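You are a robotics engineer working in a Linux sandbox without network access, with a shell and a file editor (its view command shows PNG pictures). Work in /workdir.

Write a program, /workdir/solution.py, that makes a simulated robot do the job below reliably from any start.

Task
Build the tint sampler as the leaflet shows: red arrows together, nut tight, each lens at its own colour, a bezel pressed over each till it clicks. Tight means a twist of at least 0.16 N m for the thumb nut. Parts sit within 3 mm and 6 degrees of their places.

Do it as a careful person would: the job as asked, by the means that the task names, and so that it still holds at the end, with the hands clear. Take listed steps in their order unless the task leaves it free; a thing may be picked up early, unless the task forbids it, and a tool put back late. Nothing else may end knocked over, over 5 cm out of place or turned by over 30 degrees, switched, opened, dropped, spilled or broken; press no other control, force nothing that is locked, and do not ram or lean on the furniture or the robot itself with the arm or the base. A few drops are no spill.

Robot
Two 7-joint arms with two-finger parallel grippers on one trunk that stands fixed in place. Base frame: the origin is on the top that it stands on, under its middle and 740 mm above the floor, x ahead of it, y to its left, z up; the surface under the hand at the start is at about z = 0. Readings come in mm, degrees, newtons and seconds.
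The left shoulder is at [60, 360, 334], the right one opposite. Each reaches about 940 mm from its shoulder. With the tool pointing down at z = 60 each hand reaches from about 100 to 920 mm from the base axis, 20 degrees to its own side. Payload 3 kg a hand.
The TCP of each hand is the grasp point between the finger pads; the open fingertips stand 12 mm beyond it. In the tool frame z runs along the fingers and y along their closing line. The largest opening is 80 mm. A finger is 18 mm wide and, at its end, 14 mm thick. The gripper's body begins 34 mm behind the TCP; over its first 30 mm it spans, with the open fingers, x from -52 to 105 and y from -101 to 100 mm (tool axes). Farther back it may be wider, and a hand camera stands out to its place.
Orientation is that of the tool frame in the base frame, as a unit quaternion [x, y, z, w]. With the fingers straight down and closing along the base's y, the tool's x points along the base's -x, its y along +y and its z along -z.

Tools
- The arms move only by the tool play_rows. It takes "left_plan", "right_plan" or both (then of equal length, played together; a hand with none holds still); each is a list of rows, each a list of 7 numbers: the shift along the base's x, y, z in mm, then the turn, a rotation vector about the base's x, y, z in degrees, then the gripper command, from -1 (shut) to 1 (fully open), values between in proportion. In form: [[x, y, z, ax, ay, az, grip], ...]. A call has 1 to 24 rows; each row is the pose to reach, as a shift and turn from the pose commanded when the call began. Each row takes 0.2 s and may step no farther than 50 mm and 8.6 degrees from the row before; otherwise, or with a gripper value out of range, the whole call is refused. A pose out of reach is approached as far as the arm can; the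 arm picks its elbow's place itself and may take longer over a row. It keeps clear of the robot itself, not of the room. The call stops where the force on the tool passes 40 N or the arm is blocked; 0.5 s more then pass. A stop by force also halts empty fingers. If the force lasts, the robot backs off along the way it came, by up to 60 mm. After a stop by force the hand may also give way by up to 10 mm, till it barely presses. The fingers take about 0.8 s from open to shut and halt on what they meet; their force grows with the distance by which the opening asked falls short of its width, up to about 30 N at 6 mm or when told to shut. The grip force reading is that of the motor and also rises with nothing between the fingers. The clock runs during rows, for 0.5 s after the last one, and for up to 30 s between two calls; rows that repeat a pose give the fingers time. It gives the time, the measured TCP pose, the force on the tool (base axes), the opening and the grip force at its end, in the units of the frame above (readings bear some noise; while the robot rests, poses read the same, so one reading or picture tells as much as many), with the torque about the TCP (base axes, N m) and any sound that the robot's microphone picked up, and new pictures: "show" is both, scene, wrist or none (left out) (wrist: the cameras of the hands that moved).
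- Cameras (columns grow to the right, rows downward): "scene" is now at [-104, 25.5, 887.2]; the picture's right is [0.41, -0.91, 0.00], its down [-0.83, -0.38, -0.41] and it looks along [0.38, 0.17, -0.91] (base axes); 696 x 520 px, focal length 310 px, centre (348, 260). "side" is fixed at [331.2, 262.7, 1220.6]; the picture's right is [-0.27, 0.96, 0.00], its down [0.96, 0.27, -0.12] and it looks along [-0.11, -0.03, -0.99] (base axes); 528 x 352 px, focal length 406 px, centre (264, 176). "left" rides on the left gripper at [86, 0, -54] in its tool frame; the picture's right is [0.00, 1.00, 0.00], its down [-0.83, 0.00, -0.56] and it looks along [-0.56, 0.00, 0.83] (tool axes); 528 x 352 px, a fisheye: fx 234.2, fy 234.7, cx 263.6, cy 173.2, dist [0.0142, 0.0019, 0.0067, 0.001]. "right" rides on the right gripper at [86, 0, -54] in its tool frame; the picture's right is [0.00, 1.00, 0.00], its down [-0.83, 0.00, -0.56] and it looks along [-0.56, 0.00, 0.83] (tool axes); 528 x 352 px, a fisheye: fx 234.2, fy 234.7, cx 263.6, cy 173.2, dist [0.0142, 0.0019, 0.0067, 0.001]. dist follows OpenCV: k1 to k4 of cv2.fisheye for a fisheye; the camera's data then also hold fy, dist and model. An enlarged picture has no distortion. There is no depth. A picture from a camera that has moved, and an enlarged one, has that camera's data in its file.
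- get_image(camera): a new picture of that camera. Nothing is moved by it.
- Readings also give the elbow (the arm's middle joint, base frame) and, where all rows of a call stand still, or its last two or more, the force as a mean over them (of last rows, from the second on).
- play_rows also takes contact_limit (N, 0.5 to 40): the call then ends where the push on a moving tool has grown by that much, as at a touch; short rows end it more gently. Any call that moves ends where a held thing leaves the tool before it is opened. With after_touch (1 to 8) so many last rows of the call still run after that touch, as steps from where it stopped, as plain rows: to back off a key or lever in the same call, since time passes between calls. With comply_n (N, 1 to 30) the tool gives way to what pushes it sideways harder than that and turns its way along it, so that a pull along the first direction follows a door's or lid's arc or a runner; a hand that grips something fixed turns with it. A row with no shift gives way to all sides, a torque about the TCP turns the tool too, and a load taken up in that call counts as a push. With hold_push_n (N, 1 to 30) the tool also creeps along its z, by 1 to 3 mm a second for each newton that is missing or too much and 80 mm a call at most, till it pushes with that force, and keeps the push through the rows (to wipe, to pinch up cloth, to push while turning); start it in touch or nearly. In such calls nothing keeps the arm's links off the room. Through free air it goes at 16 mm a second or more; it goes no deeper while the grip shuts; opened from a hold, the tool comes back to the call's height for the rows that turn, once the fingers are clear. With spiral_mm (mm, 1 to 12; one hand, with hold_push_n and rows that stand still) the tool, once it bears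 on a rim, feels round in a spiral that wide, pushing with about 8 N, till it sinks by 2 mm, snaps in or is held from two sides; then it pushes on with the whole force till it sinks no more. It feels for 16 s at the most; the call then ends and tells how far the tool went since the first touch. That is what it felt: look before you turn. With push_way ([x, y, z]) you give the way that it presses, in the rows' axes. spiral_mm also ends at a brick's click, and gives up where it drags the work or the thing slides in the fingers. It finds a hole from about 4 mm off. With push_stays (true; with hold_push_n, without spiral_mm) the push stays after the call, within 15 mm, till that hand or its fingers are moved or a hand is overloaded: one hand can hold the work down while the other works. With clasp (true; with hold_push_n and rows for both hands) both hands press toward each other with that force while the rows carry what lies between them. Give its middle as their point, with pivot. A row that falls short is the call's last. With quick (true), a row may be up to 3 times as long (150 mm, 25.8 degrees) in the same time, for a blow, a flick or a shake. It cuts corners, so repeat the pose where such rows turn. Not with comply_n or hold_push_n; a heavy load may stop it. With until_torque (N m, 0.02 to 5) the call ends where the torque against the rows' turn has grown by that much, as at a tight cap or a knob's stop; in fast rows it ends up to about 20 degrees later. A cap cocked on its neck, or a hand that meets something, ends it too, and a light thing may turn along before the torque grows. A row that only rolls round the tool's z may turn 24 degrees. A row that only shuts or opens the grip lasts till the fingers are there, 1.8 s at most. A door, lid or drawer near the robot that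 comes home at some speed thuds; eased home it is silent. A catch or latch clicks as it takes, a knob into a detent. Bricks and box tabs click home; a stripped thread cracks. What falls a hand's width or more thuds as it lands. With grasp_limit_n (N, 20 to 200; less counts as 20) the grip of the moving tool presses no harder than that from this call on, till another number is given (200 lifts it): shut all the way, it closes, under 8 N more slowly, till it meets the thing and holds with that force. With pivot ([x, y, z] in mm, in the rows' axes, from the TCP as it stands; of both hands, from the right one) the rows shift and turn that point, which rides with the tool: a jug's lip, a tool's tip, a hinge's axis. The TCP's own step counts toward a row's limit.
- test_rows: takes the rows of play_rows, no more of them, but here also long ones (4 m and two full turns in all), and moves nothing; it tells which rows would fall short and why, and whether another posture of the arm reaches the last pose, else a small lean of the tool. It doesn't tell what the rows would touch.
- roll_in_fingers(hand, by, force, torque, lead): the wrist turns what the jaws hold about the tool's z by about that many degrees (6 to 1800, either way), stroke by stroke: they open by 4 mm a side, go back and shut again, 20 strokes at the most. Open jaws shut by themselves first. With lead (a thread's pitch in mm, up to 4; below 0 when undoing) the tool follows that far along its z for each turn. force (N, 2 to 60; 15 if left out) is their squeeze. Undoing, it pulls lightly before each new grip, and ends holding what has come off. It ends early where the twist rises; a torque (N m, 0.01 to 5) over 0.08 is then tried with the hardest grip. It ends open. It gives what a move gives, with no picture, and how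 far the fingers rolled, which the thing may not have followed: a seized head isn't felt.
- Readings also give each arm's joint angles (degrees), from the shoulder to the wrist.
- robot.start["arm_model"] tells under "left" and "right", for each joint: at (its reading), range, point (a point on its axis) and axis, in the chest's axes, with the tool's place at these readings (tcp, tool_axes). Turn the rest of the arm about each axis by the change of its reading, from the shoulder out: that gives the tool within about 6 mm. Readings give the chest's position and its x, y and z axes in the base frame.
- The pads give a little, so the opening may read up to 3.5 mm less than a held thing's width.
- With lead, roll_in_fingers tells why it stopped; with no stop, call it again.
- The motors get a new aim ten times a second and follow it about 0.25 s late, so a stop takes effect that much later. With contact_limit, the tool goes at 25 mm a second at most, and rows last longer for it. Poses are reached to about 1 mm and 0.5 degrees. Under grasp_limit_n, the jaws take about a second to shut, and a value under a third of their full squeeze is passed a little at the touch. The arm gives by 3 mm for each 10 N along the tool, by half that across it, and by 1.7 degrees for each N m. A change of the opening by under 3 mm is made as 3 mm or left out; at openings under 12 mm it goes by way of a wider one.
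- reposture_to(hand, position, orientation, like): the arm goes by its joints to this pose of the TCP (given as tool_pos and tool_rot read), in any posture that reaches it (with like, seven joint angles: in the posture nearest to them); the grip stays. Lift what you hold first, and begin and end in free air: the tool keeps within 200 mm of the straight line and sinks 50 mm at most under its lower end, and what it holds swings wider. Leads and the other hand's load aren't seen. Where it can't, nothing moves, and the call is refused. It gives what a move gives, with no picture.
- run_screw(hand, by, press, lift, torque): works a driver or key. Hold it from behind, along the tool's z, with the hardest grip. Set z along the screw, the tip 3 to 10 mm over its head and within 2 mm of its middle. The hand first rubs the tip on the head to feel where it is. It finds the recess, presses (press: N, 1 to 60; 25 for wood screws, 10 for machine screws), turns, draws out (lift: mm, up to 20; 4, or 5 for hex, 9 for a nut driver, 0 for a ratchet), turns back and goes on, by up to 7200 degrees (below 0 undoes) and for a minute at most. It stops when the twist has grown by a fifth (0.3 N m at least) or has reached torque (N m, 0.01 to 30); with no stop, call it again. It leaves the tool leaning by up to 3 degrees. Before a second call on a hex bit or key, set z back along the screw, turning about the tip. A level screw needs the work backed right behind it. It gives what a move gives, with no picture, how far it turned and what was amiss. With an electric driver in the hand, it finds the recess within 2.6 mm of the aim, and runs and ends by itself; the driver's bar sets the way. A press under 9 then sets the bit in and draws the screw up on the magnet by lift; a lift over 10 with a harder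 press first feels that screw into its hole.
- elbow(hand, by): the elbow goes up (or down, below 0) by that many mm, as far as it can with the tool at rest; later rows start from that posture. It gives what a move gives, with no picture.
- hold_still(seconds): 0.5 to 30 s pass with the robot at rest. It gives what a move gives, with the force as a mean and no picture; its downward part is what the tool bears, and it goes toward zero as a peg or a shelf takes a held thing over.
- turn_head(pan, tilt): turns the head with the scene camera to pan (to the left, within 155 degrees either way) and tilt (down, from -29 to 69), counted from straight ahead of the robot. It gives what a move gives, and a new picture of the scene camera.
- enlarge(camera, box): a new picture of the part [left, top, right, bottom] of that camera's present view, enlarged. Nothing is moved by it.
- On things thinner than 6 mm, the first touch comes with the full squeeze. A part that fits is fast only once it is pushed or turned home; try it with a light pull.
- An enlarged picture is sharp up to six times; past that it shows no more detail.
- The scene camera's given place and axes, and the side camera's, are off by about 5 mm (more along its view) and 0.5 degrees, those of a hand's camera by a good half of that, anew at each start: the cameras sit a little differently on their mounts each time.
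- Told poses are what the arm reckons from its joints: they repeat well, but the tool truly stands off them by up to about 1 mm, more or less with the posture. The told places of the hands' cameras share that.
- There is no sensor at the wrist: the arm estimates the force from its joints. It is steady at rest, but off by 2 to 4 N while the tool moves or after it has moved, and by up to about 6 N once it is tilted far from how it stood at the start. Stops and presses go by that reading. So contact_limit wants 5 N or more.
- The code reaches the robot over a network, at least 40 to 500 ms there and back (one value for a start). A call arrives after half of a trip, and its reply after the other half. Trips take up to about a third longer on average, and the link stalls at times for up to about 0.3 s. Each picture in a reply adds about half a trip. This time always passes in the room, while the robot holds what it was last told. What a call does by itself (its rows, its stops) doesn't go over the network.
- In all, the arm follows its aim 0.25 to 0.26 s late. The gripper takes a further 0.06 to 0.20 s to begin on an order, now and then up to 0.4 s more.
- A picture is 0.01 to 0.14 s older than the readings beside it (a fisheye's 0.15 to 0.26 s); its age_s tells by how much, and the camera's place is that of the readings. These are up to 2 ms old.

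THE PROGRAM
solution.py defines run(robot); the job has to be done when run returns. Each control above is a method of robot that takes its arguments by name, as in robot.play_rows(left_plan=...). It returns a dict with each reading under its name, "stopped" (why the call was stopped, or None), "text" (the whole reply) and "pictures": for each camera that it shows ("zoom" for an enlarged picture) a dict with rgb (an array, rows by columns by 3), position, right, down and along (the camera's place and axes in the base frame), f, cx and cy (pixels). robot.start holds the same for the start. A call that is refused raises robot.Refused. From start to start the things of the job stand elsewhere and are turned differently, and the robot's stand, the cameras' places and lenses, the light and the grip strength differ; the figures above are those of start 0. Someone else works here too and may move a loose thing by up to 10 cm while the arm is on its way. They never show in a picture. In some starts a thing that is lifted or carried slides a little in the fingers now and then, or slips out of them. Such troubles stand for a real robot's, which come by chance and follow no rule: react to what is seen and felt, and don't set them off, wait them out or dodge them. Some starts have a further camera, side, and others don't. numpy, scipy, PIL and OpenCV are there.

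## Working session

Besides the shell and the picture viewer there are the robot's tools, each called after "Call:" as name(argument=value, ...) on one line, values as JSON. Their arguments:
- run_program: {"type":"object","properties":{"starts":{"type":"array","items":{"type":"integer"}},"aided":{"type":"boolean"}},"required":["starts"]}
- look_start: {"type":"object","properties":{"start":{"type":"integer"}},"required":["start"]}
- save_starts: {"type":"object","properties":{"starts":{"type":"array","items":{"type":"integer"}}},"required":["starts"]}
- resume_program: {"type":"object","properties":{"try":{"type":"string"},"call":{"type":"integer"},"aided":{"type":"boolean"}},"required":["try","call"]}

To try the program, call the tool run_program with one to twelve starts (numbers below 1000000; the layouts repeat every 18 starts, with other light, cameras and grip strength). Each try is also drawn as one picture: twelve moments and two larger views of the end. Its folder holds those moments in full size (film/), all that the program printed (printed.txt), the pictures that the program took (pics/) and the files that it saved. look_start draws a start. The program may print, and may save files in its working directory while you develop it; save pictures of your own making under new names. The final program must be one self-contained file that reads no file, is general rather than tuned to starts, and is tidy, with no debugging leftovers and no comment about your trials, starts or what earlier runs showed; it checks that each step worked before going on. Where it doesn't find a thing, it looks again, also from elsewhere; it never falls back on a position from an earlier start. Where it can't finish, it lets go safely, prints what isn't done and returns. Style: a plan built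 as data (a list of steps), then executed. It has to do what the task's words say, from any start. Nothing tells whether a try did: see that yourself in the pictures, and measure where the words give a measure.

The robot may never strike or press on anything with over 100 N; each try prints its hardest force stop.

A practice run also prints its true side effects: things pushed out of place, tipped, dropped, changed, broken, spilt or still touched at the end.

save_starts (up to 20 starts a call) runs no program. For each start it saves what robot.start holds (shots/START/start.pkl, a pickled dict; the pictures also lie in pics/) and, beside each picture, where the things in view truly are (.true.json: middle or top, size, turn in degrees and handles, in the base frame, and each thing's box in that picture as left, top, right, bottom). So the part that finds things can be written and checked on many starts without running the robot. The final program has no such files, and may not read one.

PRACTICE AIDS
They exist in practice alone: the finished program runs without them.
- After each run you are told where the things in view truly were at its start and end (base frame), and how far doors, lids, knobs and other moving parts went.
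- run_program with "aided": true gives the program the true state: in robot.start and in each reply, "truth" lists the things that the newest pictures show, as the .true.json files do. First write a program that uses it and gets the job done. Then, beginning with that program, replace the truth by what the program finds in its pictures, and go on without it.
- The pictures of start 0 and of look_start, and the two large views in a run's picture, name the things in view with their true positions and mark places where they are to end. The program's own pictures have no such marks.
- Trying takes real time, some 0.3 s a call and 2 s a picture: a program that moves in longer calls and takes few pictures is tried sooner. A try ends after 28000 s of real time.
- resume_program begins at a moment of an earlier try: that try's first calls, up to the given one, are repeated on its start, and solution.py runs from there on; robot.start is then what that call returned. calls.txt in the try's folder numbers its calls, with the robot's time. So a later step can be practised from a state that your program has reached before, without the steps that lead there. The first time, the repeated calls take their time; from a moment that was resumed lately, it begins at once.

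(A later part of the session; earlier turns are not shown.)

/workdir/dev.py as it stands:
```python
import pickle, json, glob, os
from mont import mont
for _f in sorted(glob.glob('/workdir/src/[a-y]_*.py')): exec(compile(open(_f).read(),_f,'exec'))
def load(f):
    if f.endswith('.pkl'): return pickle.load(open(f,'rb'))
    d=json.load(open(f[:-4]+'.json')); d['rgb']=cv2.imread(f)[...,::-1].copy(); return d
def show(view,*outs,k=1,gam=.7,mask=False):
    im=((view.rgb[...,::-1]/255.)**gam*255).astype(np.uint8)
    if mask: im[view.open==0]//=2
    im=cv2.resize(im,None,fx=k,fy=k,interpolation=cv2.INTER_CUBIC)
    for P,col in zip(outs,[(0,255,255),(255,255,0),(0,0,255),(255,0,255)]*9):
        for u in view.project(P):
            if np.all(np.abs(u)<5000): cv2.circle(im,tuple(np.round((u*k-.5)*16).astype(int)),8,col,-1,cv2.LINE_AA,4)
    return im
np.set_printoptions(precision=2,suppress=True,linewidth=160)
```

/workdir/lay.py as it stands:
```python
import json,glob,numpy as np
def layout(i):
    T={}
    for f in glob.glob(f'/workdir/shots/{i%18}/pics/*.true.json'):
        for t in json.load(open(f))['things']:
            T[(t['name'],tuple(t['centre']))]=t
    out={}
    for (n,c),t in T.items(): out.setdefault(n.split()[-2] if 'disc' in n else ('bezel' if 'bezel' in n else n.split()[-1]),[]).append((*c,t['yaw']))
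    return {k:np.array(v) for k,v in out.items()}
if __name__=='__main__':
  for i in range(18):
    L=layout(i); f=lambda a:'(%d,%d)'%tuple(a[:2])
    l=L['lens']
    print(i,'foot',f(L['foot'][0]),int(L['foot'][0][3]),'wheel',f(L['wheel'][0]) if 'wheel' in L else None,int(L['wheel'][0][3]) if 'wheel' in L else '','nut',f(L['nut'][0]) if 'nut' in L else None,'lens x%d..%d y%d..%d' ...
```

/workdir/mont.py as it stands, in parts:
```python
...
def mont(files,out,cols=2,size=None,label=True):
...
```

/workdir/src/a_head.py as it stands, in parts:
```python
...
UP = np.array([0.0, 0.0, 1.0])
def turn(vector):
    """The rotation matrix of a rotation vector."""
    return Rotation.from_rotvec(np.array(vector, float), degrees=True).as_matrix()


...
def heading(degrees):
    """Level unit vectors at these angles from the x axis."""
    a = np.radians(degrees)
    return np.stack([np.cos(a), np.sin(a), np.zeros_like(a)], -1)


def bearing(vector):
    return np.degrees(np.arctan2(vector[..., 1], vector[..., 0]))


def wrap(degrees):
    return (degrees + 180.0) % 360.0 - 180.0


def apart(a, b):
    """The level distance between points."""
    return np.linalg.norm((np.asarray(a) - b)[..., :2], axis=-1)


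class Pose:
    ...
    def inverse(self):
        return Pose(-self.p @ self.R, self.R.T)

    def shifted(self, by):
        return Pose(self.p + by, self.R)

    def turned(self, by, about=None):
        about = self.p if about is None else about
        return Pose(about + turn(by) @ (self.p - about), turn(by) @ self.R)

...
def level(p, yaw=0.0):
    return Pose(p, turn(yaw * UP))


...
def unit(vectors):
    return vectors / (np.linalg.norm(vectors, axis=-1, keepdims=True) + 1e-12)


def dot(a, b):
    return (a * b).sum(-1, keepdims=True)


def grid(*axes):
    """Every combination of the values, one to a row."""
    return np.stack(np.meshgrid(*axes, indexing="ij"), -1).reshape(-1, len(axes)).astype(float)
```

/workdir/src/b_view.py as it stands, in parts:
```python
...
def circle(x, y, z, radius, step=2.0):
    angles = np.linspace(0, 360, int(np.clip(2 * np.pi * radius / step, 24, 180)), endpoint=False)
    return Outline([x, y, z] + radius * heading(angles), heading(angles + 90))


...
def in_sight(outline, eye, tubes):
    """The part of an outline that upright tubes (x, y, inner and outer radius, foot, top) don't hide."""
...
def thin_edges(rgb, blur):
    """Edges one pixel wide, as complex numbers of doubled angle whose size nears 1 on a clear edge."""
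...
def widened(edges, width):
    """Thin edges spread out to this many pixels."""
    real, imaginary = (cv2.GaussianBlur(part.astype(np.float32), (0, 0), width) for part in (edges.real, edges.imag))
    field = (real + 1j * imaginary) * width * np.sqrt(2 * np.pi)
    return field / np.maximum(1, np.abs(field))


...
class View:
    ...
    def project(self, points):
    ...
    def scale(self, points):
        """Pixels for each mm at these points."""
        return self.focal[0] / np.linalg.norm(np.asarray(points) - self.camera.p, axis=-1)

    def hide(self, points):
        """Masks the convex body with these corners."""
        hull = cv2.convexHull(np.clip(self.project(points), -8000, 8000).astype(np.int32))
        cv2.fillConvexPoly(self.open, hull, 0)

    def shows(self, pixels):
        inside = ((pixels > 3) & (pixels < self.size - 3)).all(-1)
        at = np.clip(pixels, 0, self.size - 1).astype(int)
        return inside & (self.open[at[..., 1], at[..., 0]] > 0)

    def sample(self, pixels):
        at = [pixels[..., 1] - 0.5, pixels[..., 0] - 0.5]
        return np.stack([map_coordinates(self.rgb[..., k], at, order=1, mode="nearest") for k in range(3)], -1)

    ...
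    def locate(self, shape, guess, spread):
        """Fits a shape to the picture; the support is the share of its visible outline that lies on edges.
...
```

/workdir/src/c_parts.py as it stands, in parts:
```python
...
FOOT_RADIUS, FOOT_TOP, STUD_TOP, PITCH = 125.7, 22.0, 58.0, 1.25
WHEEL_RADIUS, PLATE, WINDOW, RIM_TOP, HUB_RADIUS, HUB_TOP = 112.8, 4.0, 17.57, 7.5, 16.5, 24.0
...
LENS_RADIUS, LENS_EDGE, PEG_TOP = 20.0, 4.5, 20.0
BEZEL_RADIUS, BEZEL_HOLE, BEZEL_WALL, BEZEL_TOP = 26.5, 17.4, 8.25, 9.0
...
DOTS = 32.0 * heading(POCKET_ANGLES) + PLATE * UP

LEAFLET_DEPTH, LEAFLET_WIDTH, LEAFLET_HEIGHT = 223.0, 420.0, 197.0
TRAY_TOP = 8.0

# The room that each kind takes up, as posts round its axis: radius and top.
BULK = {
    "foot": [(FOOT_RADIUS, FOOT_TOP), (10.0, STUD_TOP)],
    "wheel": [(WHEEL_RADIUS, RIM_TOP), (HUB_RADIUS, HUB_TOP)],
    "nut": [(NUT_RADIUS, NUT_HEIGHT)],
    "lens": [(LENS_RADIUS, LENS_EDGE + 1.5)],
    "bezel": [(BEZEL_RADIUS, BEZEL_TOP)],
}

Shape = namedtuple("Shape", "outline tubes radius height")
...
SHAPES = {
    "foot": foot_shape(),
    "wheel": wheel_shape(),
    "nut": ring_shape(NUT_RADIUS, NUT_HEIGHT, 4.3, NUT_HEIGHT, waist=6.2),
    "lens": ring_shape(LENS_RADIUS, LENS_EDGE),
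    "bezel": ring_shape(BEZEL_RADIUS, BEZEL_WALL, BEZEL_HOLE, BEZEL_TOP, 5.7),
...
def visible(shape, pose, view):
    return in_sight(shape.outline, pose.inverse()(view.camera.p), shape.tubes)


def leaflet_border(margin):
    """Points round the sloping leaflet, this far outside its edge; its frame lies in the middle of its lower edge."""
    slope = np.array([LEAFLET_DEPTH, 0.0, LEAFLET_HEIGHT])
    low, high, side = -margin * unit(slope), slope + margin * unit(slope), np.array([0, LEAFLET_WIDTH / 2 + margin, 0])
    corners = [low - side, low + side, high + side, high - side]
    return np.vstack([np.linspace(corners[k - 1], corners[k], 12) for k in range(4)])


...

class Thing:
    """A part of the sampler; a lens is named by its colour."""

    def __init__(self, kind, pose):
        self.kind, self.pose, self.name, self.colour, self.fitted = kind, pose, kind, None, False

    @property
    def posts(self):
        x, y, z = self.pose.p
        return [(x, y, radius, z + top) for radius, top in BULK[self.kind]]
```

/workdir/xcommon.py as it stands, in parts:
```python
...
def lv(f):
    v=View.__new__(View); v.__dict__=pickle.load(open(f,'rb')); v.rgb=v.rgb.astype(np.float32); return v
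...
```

```bash
cd /workdir; python - <<'E'
import re
p='src/c_parts.py'; s=open(p).read()
s=s.replace('LEAFLET_DEPTH, LEAFLET_WIDTH, LEAFLET_HEIGHT = 223.0, 420.0, 197.0\nTRAY_TOP = 8.0\n','''LEAFLET_DEPTH, LEAFLET_WIDTH, LEAFLET_HEIGHT = 223.0, 424.0, 200.0

# The lenses' colours over white, in the leaflet's order.
TINTS = {"yellow": (100, 90, 1), "orange": (99, 35, 1), "brown": (68, 58, 53), "grey": (65, 65, 65),
         "pink": (101, 42, 72), "purple": (40, 13, 75), "blue": (7, 30, 92), "green": (16, 77, 30)}
''')
s=s.replace('''    "bezel": [(BEZEL_RADIUS, BEZEL_TOP)],
''','''    "bezel": [(BEZEL_RADIUS, BEZEL_TOP)],
    "peg": [(42.0, 8.0), (10.0, PEG_TOP)],
''')
i=s.index('class Thing:')
s=s[:i]+'''class Thing:
    """A part of the sampler, or a peg of the lens tray. Its pose is None till it has been seen."""

    def __init__(self, kind, colour=None, pose=None):
        self.kind, self.colour, self.pose = kind, colour, pose
        self.name = f"{colour} {kind}" if colour else kind
        self.seat = None  # its pose in the wheel's frame, once it is fitted
        self.rough = False  # seen by the head's camera alone

    @property
    def posts(self):
        x, y, z = self.pose.p
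        rise = BULK[self.kind][0][0] * np.sin(np.radians(self.pose.tilt))
        return [(x, y, radius, z + top + rise) for radius, top in BULK[self.kind]]


'''
open(p,'w').write(s)
E
cat > src/d_find.py <<'E'
# ---------------------------------------------------------------- finding things

def flat(*heights):
    return [level(height * UP) for height in heights]


def leaning(heights, tilts):
    return [level(height * UP, yaw).turned(tilt * heading(yaw + 90)) for height, tilt, yaw in grid(heights, tilts, range(0, 360, 30))]


def matches(view, shape, lies, centre, reach):
    """Where a shape matches the edges within reach of a point: Fits, the best first.

    lies are the poses, at x = y = 0, in which it may lie. The search runs in the picture as it would look from above.
    """
    centre, eye = np.array([*centre[:2], np.mean([lie.p[2] for lie in lies]) + shape.height]), view.camera.p
    step = min(3.0, shape.radius / 20)
    half = int((reach + 1.4 * shape.radius) / step)
    offsets = step * np.arange(-half, half + 1)
    pixels = view.project(centre + grid(offsets, offsets, [0])).reshape(len(offsets), -1, 2)
    zoom = step * view.scale(centre)
    smooth = cv2.GaussianBlur(view.rgb, (0, 0), 0.35 * zoom)
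    from_above = cv2.remap(smooth, (pixels - 0.5).astype(np.float32), None, cv2.INTER_LINEAR)
    field = widened(thin_edges(from_above, max(1.0, 0.7 / zoom)) * view.shows(pixels), 1.2)

    def flattened(points):
        return (eye + (points - eye) * (centre[2] - eye[2]) / (points[:, 2:] - eye[2]) - centre)[:, :2] / step

    found = []
    for lie in lies:
        growth = (centre[2] - eye[2]) / (lie.p[2] + shape.height - eye[2])
        pose = lie.shifted((eye + (centre - eye) / growth) * [1, 1, 0])
        outline = visible(shape, pose, view)
        points = flattened(pose(outline.points))
        along = unit(flattened(pose(outline.points + 0.1 * outline.tangents)) - points)
        size = int(np.abs(points).max()) + 1
        pattern = np.zeros((2 * size + 1, 2 * size + 1), complex)
        np.add.at(pattern, tuple(np.round(points).astype(int).T + size), (along[:, 0] - 1j * along[:, 1]) ** 2)
        scores = sum(cv2.filter2D(part(field).astype(np.float32), -1, part(pattern), borderType=cv2.BORDER_CONSTANT)
                     for part in (np.real, np.imag)) / len(points)
        for row, column in np.argwhere((scores == maximum_filter(scores, 15)) & (scores > 0.3)):
            shift = np.array([offsets[row], offsets[column], 0.0])
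            if np.abs(shift).max() <= reach:
                found.append(Fit(pose.shifted(shift / growth), float(scores[row, column])))
    return sorted(found, key=lambda fit: -fit.support)


def find_leaflet(view):
    """The leaflet is the sloping sheet that is whiter than all that lies round it."""
    white = cv2.GaussianBlur(view.rgb.min(2), (0, 0), 1.5) / np.percentile(view.rgb.min(2), 95)

    def whiteness(points):
        at = np.clip(view.project(points), 0, view.size - 1).astype(int)
        return white[at[..., 1], at[..., 0]]

    best = np.array([500.0, 0.0, 0.0])
    for reach, step in (([250, 650, 30], [14, 14, 5]), ([15, 15, 5], [3, 3, 1])):
        tries = best + grid(*(np.arange(-r, r + 1, s) for r, s in zip(reach, step)))
        axes, places = turn(tries[:, 2:] * UP).transpose(0, 2, 1), tries[:, None] * [1, 1, 0]
        inside, outside = (whiteness(leaflet_border(margin) @ axes + places) for margin in (-9, 9))
        scores = np.clip(inside - outside, -0.4, 0.4).mean(1)
        best = tries[scores.argmax()]
    return Fit(level(best * [1, 1, 0], best[2]), float(scores.max() / 0.4))


def redness(colours):
    return (colours[..., 0] - colours[..., 1:].max(-1)) / (colours.sum(-1) + 30)


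def ring_colour(view, pose, radii, height):
    """The median colour on rings round a part's axis; NaN if they are out of sight."""
    colours = view.colours(pose(np.vstack([circle(0, 0, height, radius).points for radius in radii])))
    return np.median(colours, 0) if len(colours) else np.full(3, np.nan)


def facing_arrow(view, kind, pose):
    """The pose of the foot or the wheel, turned so that its x axis points at the red arrow; None if none shows."""
    radius, height, step = (118.0, FOOT_TOP, 0.25) if kind == "foot" else (103.5, PLATE, 45.0)
    angles = np.arange(0.0, 360.0, step)
    patch = grid([radius - 2.5, radius, radius + 2.5], np.arange(-3.0, 3.1), [height])
    pixels = view.project(pose(patch @ turn(angles[:, None] * UP).transpose(0, 2, 1)))
    red = (redness(view.sample(pixels)) * view.shows(pixels)).mean(1)
    return pose.turned(angles[red.argmax()] * UP) if red.max() > np.median(red) + 0.07 else None


def unlikeness(colours, names):
    """How far each colour is from each of the named tints."""
    return np.nan_to_num(((unit(np.array(colours))[:, None] - unit(np.array([TINTS[name] for name in names]))) ** 2).sum(-1))


def read_dots(view, wheel):
    """For each colour, the number of the pocket that has its dot."""
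    eye, colours = wheel.inverse()(view.camera.p), []
    for centre in DOTS:
        seen = view.colours(wheel(in_sight(circle(*centre, 6.0), eye, SHAPES["wheel"].tubes).points))
        colours.append(np.median(seen, 0) if len(seen) else np.full(3, np.nan))
    if np.isnan(colours).any(1).sum() > 1:
        return None
    return {list(TINTS)[name]: int(pocket) for pocket, name in zip(*linear_sum_assignment(unlikeness(colours, TINTS)))}


def holds_lens(view, pocket):
    """A lens lightens the dark ledge that it lies on."""
    away = bearing(pocket.inverse()(view.camera.p)) + 180
    ledge = view.colours(pocket(18.8 * heading(away + np.arange(-60, 61, 5)) + LENS_EDGE * UP))
    return len(ledge) > 0 and np.median(ledge.max(1)) > 1.4 * ring_colour(view, pocket, [26, 28], 0).max()


# How each kind is looked for from afar: the ways that it may lie, and the least support that counts.
FROM_AFAR = {
    "foot": (flat(0), 0.5),
    "wheel": ([level([0, 0, 0], yaw) for yaw in range(0, 45, 5)], 0.45),
    "nut": (flat(0), 0.5),
    "bezel": (flat(0), 0.58),
    "lens": (flat(PEG_TOP) + leaning([PEG_TOP], [40]), 0.55),
}
Sighting = namedtuple("Sighting", "kind pose support colour rough")


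def sightings(view, kind, centre, reach, rough):
    """All that looks like a thing of this kind within reach of a point."""
    shape, (lies, least) = SHAPES[kind], FROM_AFAR[kind]
    found, seen = [], []
    for pose, support in matches(view, shape, lies, centre, reach):
        if support < least or any(apart(pose.p, other) < 0.6 * shape.radius for other in seen):
            continue
        seen.append(pose.p)
        colour = ring_colour(view, pose, shape.radius * np.array([0.65, 0.75, 0.85]), shape.height)
        if kind in ("foot", "wheel"):
            pose = facing_arrow(view, kind, view.locate(shape, pose, np.array([3, 3, 0.5, 0.05, 0.05, 3])).pose)
        if pose and (kind != "nut" or redness(colour) > 0.15):
            found.append(Sighting(kind, pose, support - 0.002 * pose.tilt, colour, rough))
    return found


def pinpoint(view, thing, reach):
    """Exactly how a thing lies, from a close view of the place where it is expected; None if it isn't there."""
    shape, near = SHAPES[thing.kind], thing.pose
    if thing.kind in ("foot", "wheel"):
        heights = {0.0, near.p[2]} if thing.kind == "wheel" else {0.0}
        guesses = [([level(z * UP, near.yaw + off) for z, off in grid(list(heights), [-4, 0, 4])], [2, 2, 1, 0.1, 0.1, 2])]
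    else:
        heights = np.arange(0, 60 if thing.kind == "nut" else 36, 4)
        guesses = [(flat(*heights), [1.5, 1.5, 2, 0.1, 0.1, 0.1]), (flat(*heights), [2, 2, 3, 5, 5, 0.1]),
                   (leaning(heights[1::3], [20, 40]), [2.5, 2.5, 4, 6, 6, 0.1])]
    best = Fit(None, 0.55)
    for lies, spread in guesses:
        for guess in matches(view, shape, lies, near.p, reach)[:3]:
            fit = view.locate(shape, guess.pose, np.array(spread))
            best = fit if fit.support > best.support + 0.02 else best
        if best.support > 0.9:
            break
    return best.pose


def bare_places(view, mat):
    """Places where the table shows nothing but the mat's colour, and how far that holds round each."""
    step, xs, ys = 10.0, np.arange(0.0, 700.0, 10.0), np.arange(-800.0, 800.0, 10.0)
    places = grid(xs, ys, [0])
    pixels = view.project(places)
    bare = (np.linalg.norm(unit(view.sample(pixels)) - unit(mat), axis=1) < 0.15) & view.shows(pixels)
    room = step * distance_transform_edt(np.pad(bare.reshape(len(xs), -1), 1))[1:-1, 1:-1]
    return places, room.ravel()


E
sed -i 's/^from scipy.ndimage import .*/from scipy.ndimage import distance_transform_edt, gaussian_filter1d, map_coordinates, maximum_filter/' src/a_head.py
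cat > t9.py <<'E'
exec(open('xcommon.py').read())
from lay import layout
import time
D=sorted(glob.glob('runs/02[012]_start*'))
C=grid([100,500],[-600,-200,200,600],[0]); ims=[]
for d in D:
    n=int(d.split('start')[1]); L=layout(n); print('==',n,n%18)
    s=lv(d+'/s.pkl'); leaf=find_leaflet(s).pose
    views=[(lv(f'{d}/s{k}.pkl'),c) for k,c in enumerate(C)]+[(lv(f'{d}/{h}{k}.pkl'),c) for h,sg in (('l',1),('r',-1)) for k,c in enumerate(grid([100,400],[sg*600],[0]))]
    B=leaflet_border(10)
    for v,c in views: v.hide(leaf(np.vstack([B,B*[1,1,0]])))
    got=[]
    for kind,cnt in (('foot',1),('wheel',1),('nut',1),('bezel',8),('lens',8)):
        t=time.time(); o=sorted((x for v,c in views for x in sightings(v,kind,c,200,True)),key=lambda x:-x.support); line=''; k=0
        for x in o:
            if any(apart(x.pose.p,g.pose.p)<SHAPES[g.kind].radius+.5*SHAPES[kind].radius for g in got): continue
            k+=1
            if k<=cnt: got.append(x)
            tr=L.get(kind,np.zeros((1,4))+1e4); e=apart(tr[:,:3],x.pose.p).min()
            line+=' |'*(k==cnt+1)+' %.2f'%x.support+('*' if e<22 else '(%d,%d)'%tuple(x.pose.p[:2]))+('t' if x.pose.tilt>5 else '')
            if kind in('foot','wheel'): line+=' yaw %.1f'%wrap(tr[0][3]-90-x.pose.yaw)
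            if k>cnt+3: break
        print(kind,'%.1fs'%(time.time()-t),line)
    ls=[g for g in got if g.kind=='lens']; U=unlikeness([g.colour for g in ls],TINTS); a,b=linear_sum_assignment(U)
    print([(list(TINTS)[j],*ls[i].pose.p[:2].round().astype(int).tolist()) for i,j in zip(a,b) if j in(2,3)])
    mat=np.nanmedian([ring_colour(s,g.pose,[36,40],0) for g in got if g.kind=='bezel'],0)
    P,r=bare_places(s,mat); ims.append(show(s,P[(r>55)][::3])[120:420,100:620])
mont(ims,'v/a.png',3)
E
python t9.py
```

```text
== 20 2
foot 0.3s  0.86* yaw 1.0
wheel 1.5s  0.72* yaw 0.4
nut 1.1s  0.81*
bezel 0.4s  0.84(588,-263) 0.84(494,-190) 0.83(572,-143) 0.82* 0.82* 0.79* 0.77* 0.74*
lens 3.6s  0.92* 0.82* 0.80* 0.78* 0.78* 0.75*t 0.74* 0.72*
[('brown', 233, -147), ('grey', 308, -83)]
== 18 0
foot 0.4s  0.69* yaw 0.2
wheel 1.6s  0.72* yaw -0.2
nut 1.2s  0.74*
bezel 0.5s  0.82* 0.82* 0.82(247,-284) 0.81* 0.79(352,44) 0.79* 0.77(567,-169) 0.75*
lens 3.7s  0.90* 0.89* 0.83* 0.82* 0.78* 0.76*t 0.76* 0.66*t
[('brown', 186, -111), ('grey', 252, -36)]
== 22 4
foot 0.3s  0.76* yaw -0.2
wheel 1.5s  0.72* yaw 0.5
nut 1.1s  0.75*
bezel 0.5s  0.86* 0.84* 0.83(527,-362) 0.81* 0.80(566,-189) 0.77* 0.71(432,-136) 0.71*
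lens 3.6s  0.87* 0.84* 0.80* 0.78* 0.77* 0.77* 0.73* 0.72*
[('brown', 224, -167), ('grey', 297, -98)]
== 25 7
foot 0.3s  0.82* yaw 1.0
wheel 1.6s  0.69* yaw -0.2
nut 1.1s  0.84*
bezel 0.4s  0.84(571,-50) 0.83* 0.82* 0.79* 0.77(395,-292) 0.74* 0.73(453,-176) 0.73*
lens 3.7s  0.88* 0.84* 0.78* 0.76* 0.75*t 0.74* 0.74*t 0.71*
[('grey', 291, -74), ('brown', 234, -144)]
== 26 8
foot 0.3s  0.78* yaw 0.2
wheel 1.4s  0.71* yaw -0.3
nut 1.2s  0.71*
bezel 0.5s  0.80* 0.80* 0.80* 0.79* 0.78(371,-214) 0.78(284,82) 0.77(219,-227) 0.69*
lens 3.7s  0.77* 0.76*t 0.76*t 0.73* 0.70*t 0.69*t 0.67*t 0.56*t
[('grey', 213, 10), ('brown', 148, -60)]
== 27 9
foot 0.3s  0.68* yaw 0.3
wheel 1.3s 
nut 1.2s  0.86*
bezel 0.5s  0.85(432,-600) 0.81* 0.80* 0.80(519,-691) 0.80* 0.79* 0.77(337,-712) 0.77*
lens 3.7s  0.85(314,137) 0.85* 0.84(352,33) 0.83(212,104)t 0.82(353,97) 0.82(248,-4)t 0.82* 0.81(257,144)t | 0.81* 0.80(304,-5) 0.79(208,43)t 0.74*
[('grey', 212, 104), ('brown', 353, 97)]
== 29 11
foot 0.3s  0.87* yaw -0.3
wheel 1.6s  0.73* yaw 0.1
nut 1.1s  0.76*
bezel 0.5s  0.81* 0.80* 0.80(556,-60) 0.78* 0.75(337,-327) 0.74* 0.72(431,-217) 0.67*
lens 3.6s  0.89* 0.82* 0.80* 0.79* 0.79* 0.77* 0.73*t 0.70*
[('brown', 246, -151), ('grey', 305, -80)]
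== 30 12
foot 0.3s  0.73* yaw 0.5
wheel 1.3s  0.67* yaw 0.2
nut 1.2s  0.82*
bezel 0.5s  0.88* 0.84(45,-154) 0.84* 0.83(500,-255) 0.80* 0.79* 0.78(401,-272) 0.75*
lens 3.5s  0.88* 0.82* 0.79* 0.78* 0.77* 0.76* 0.76* 0.67*
[('brown', 235, -160), ('grey', 306, -90)]
== 33 15
foot 0.3s  0.67* yaw -0.5
wheel 1.3s  0.65* yaw -1.2
nut 1.2s  0.76*
bezel 0.5s  0.84* 0.83* 0.82(113,63) 0.79* 0.79* 0.78* 0.76(137,-88) 0.72(394,-48)
lens 3.6s  0.90* 0.81* 0.78*t 0.77* 0.76* 0.75*t 0.73* 0.67*
[('brown', 235, -49), ('grey', 307, 21)]
```

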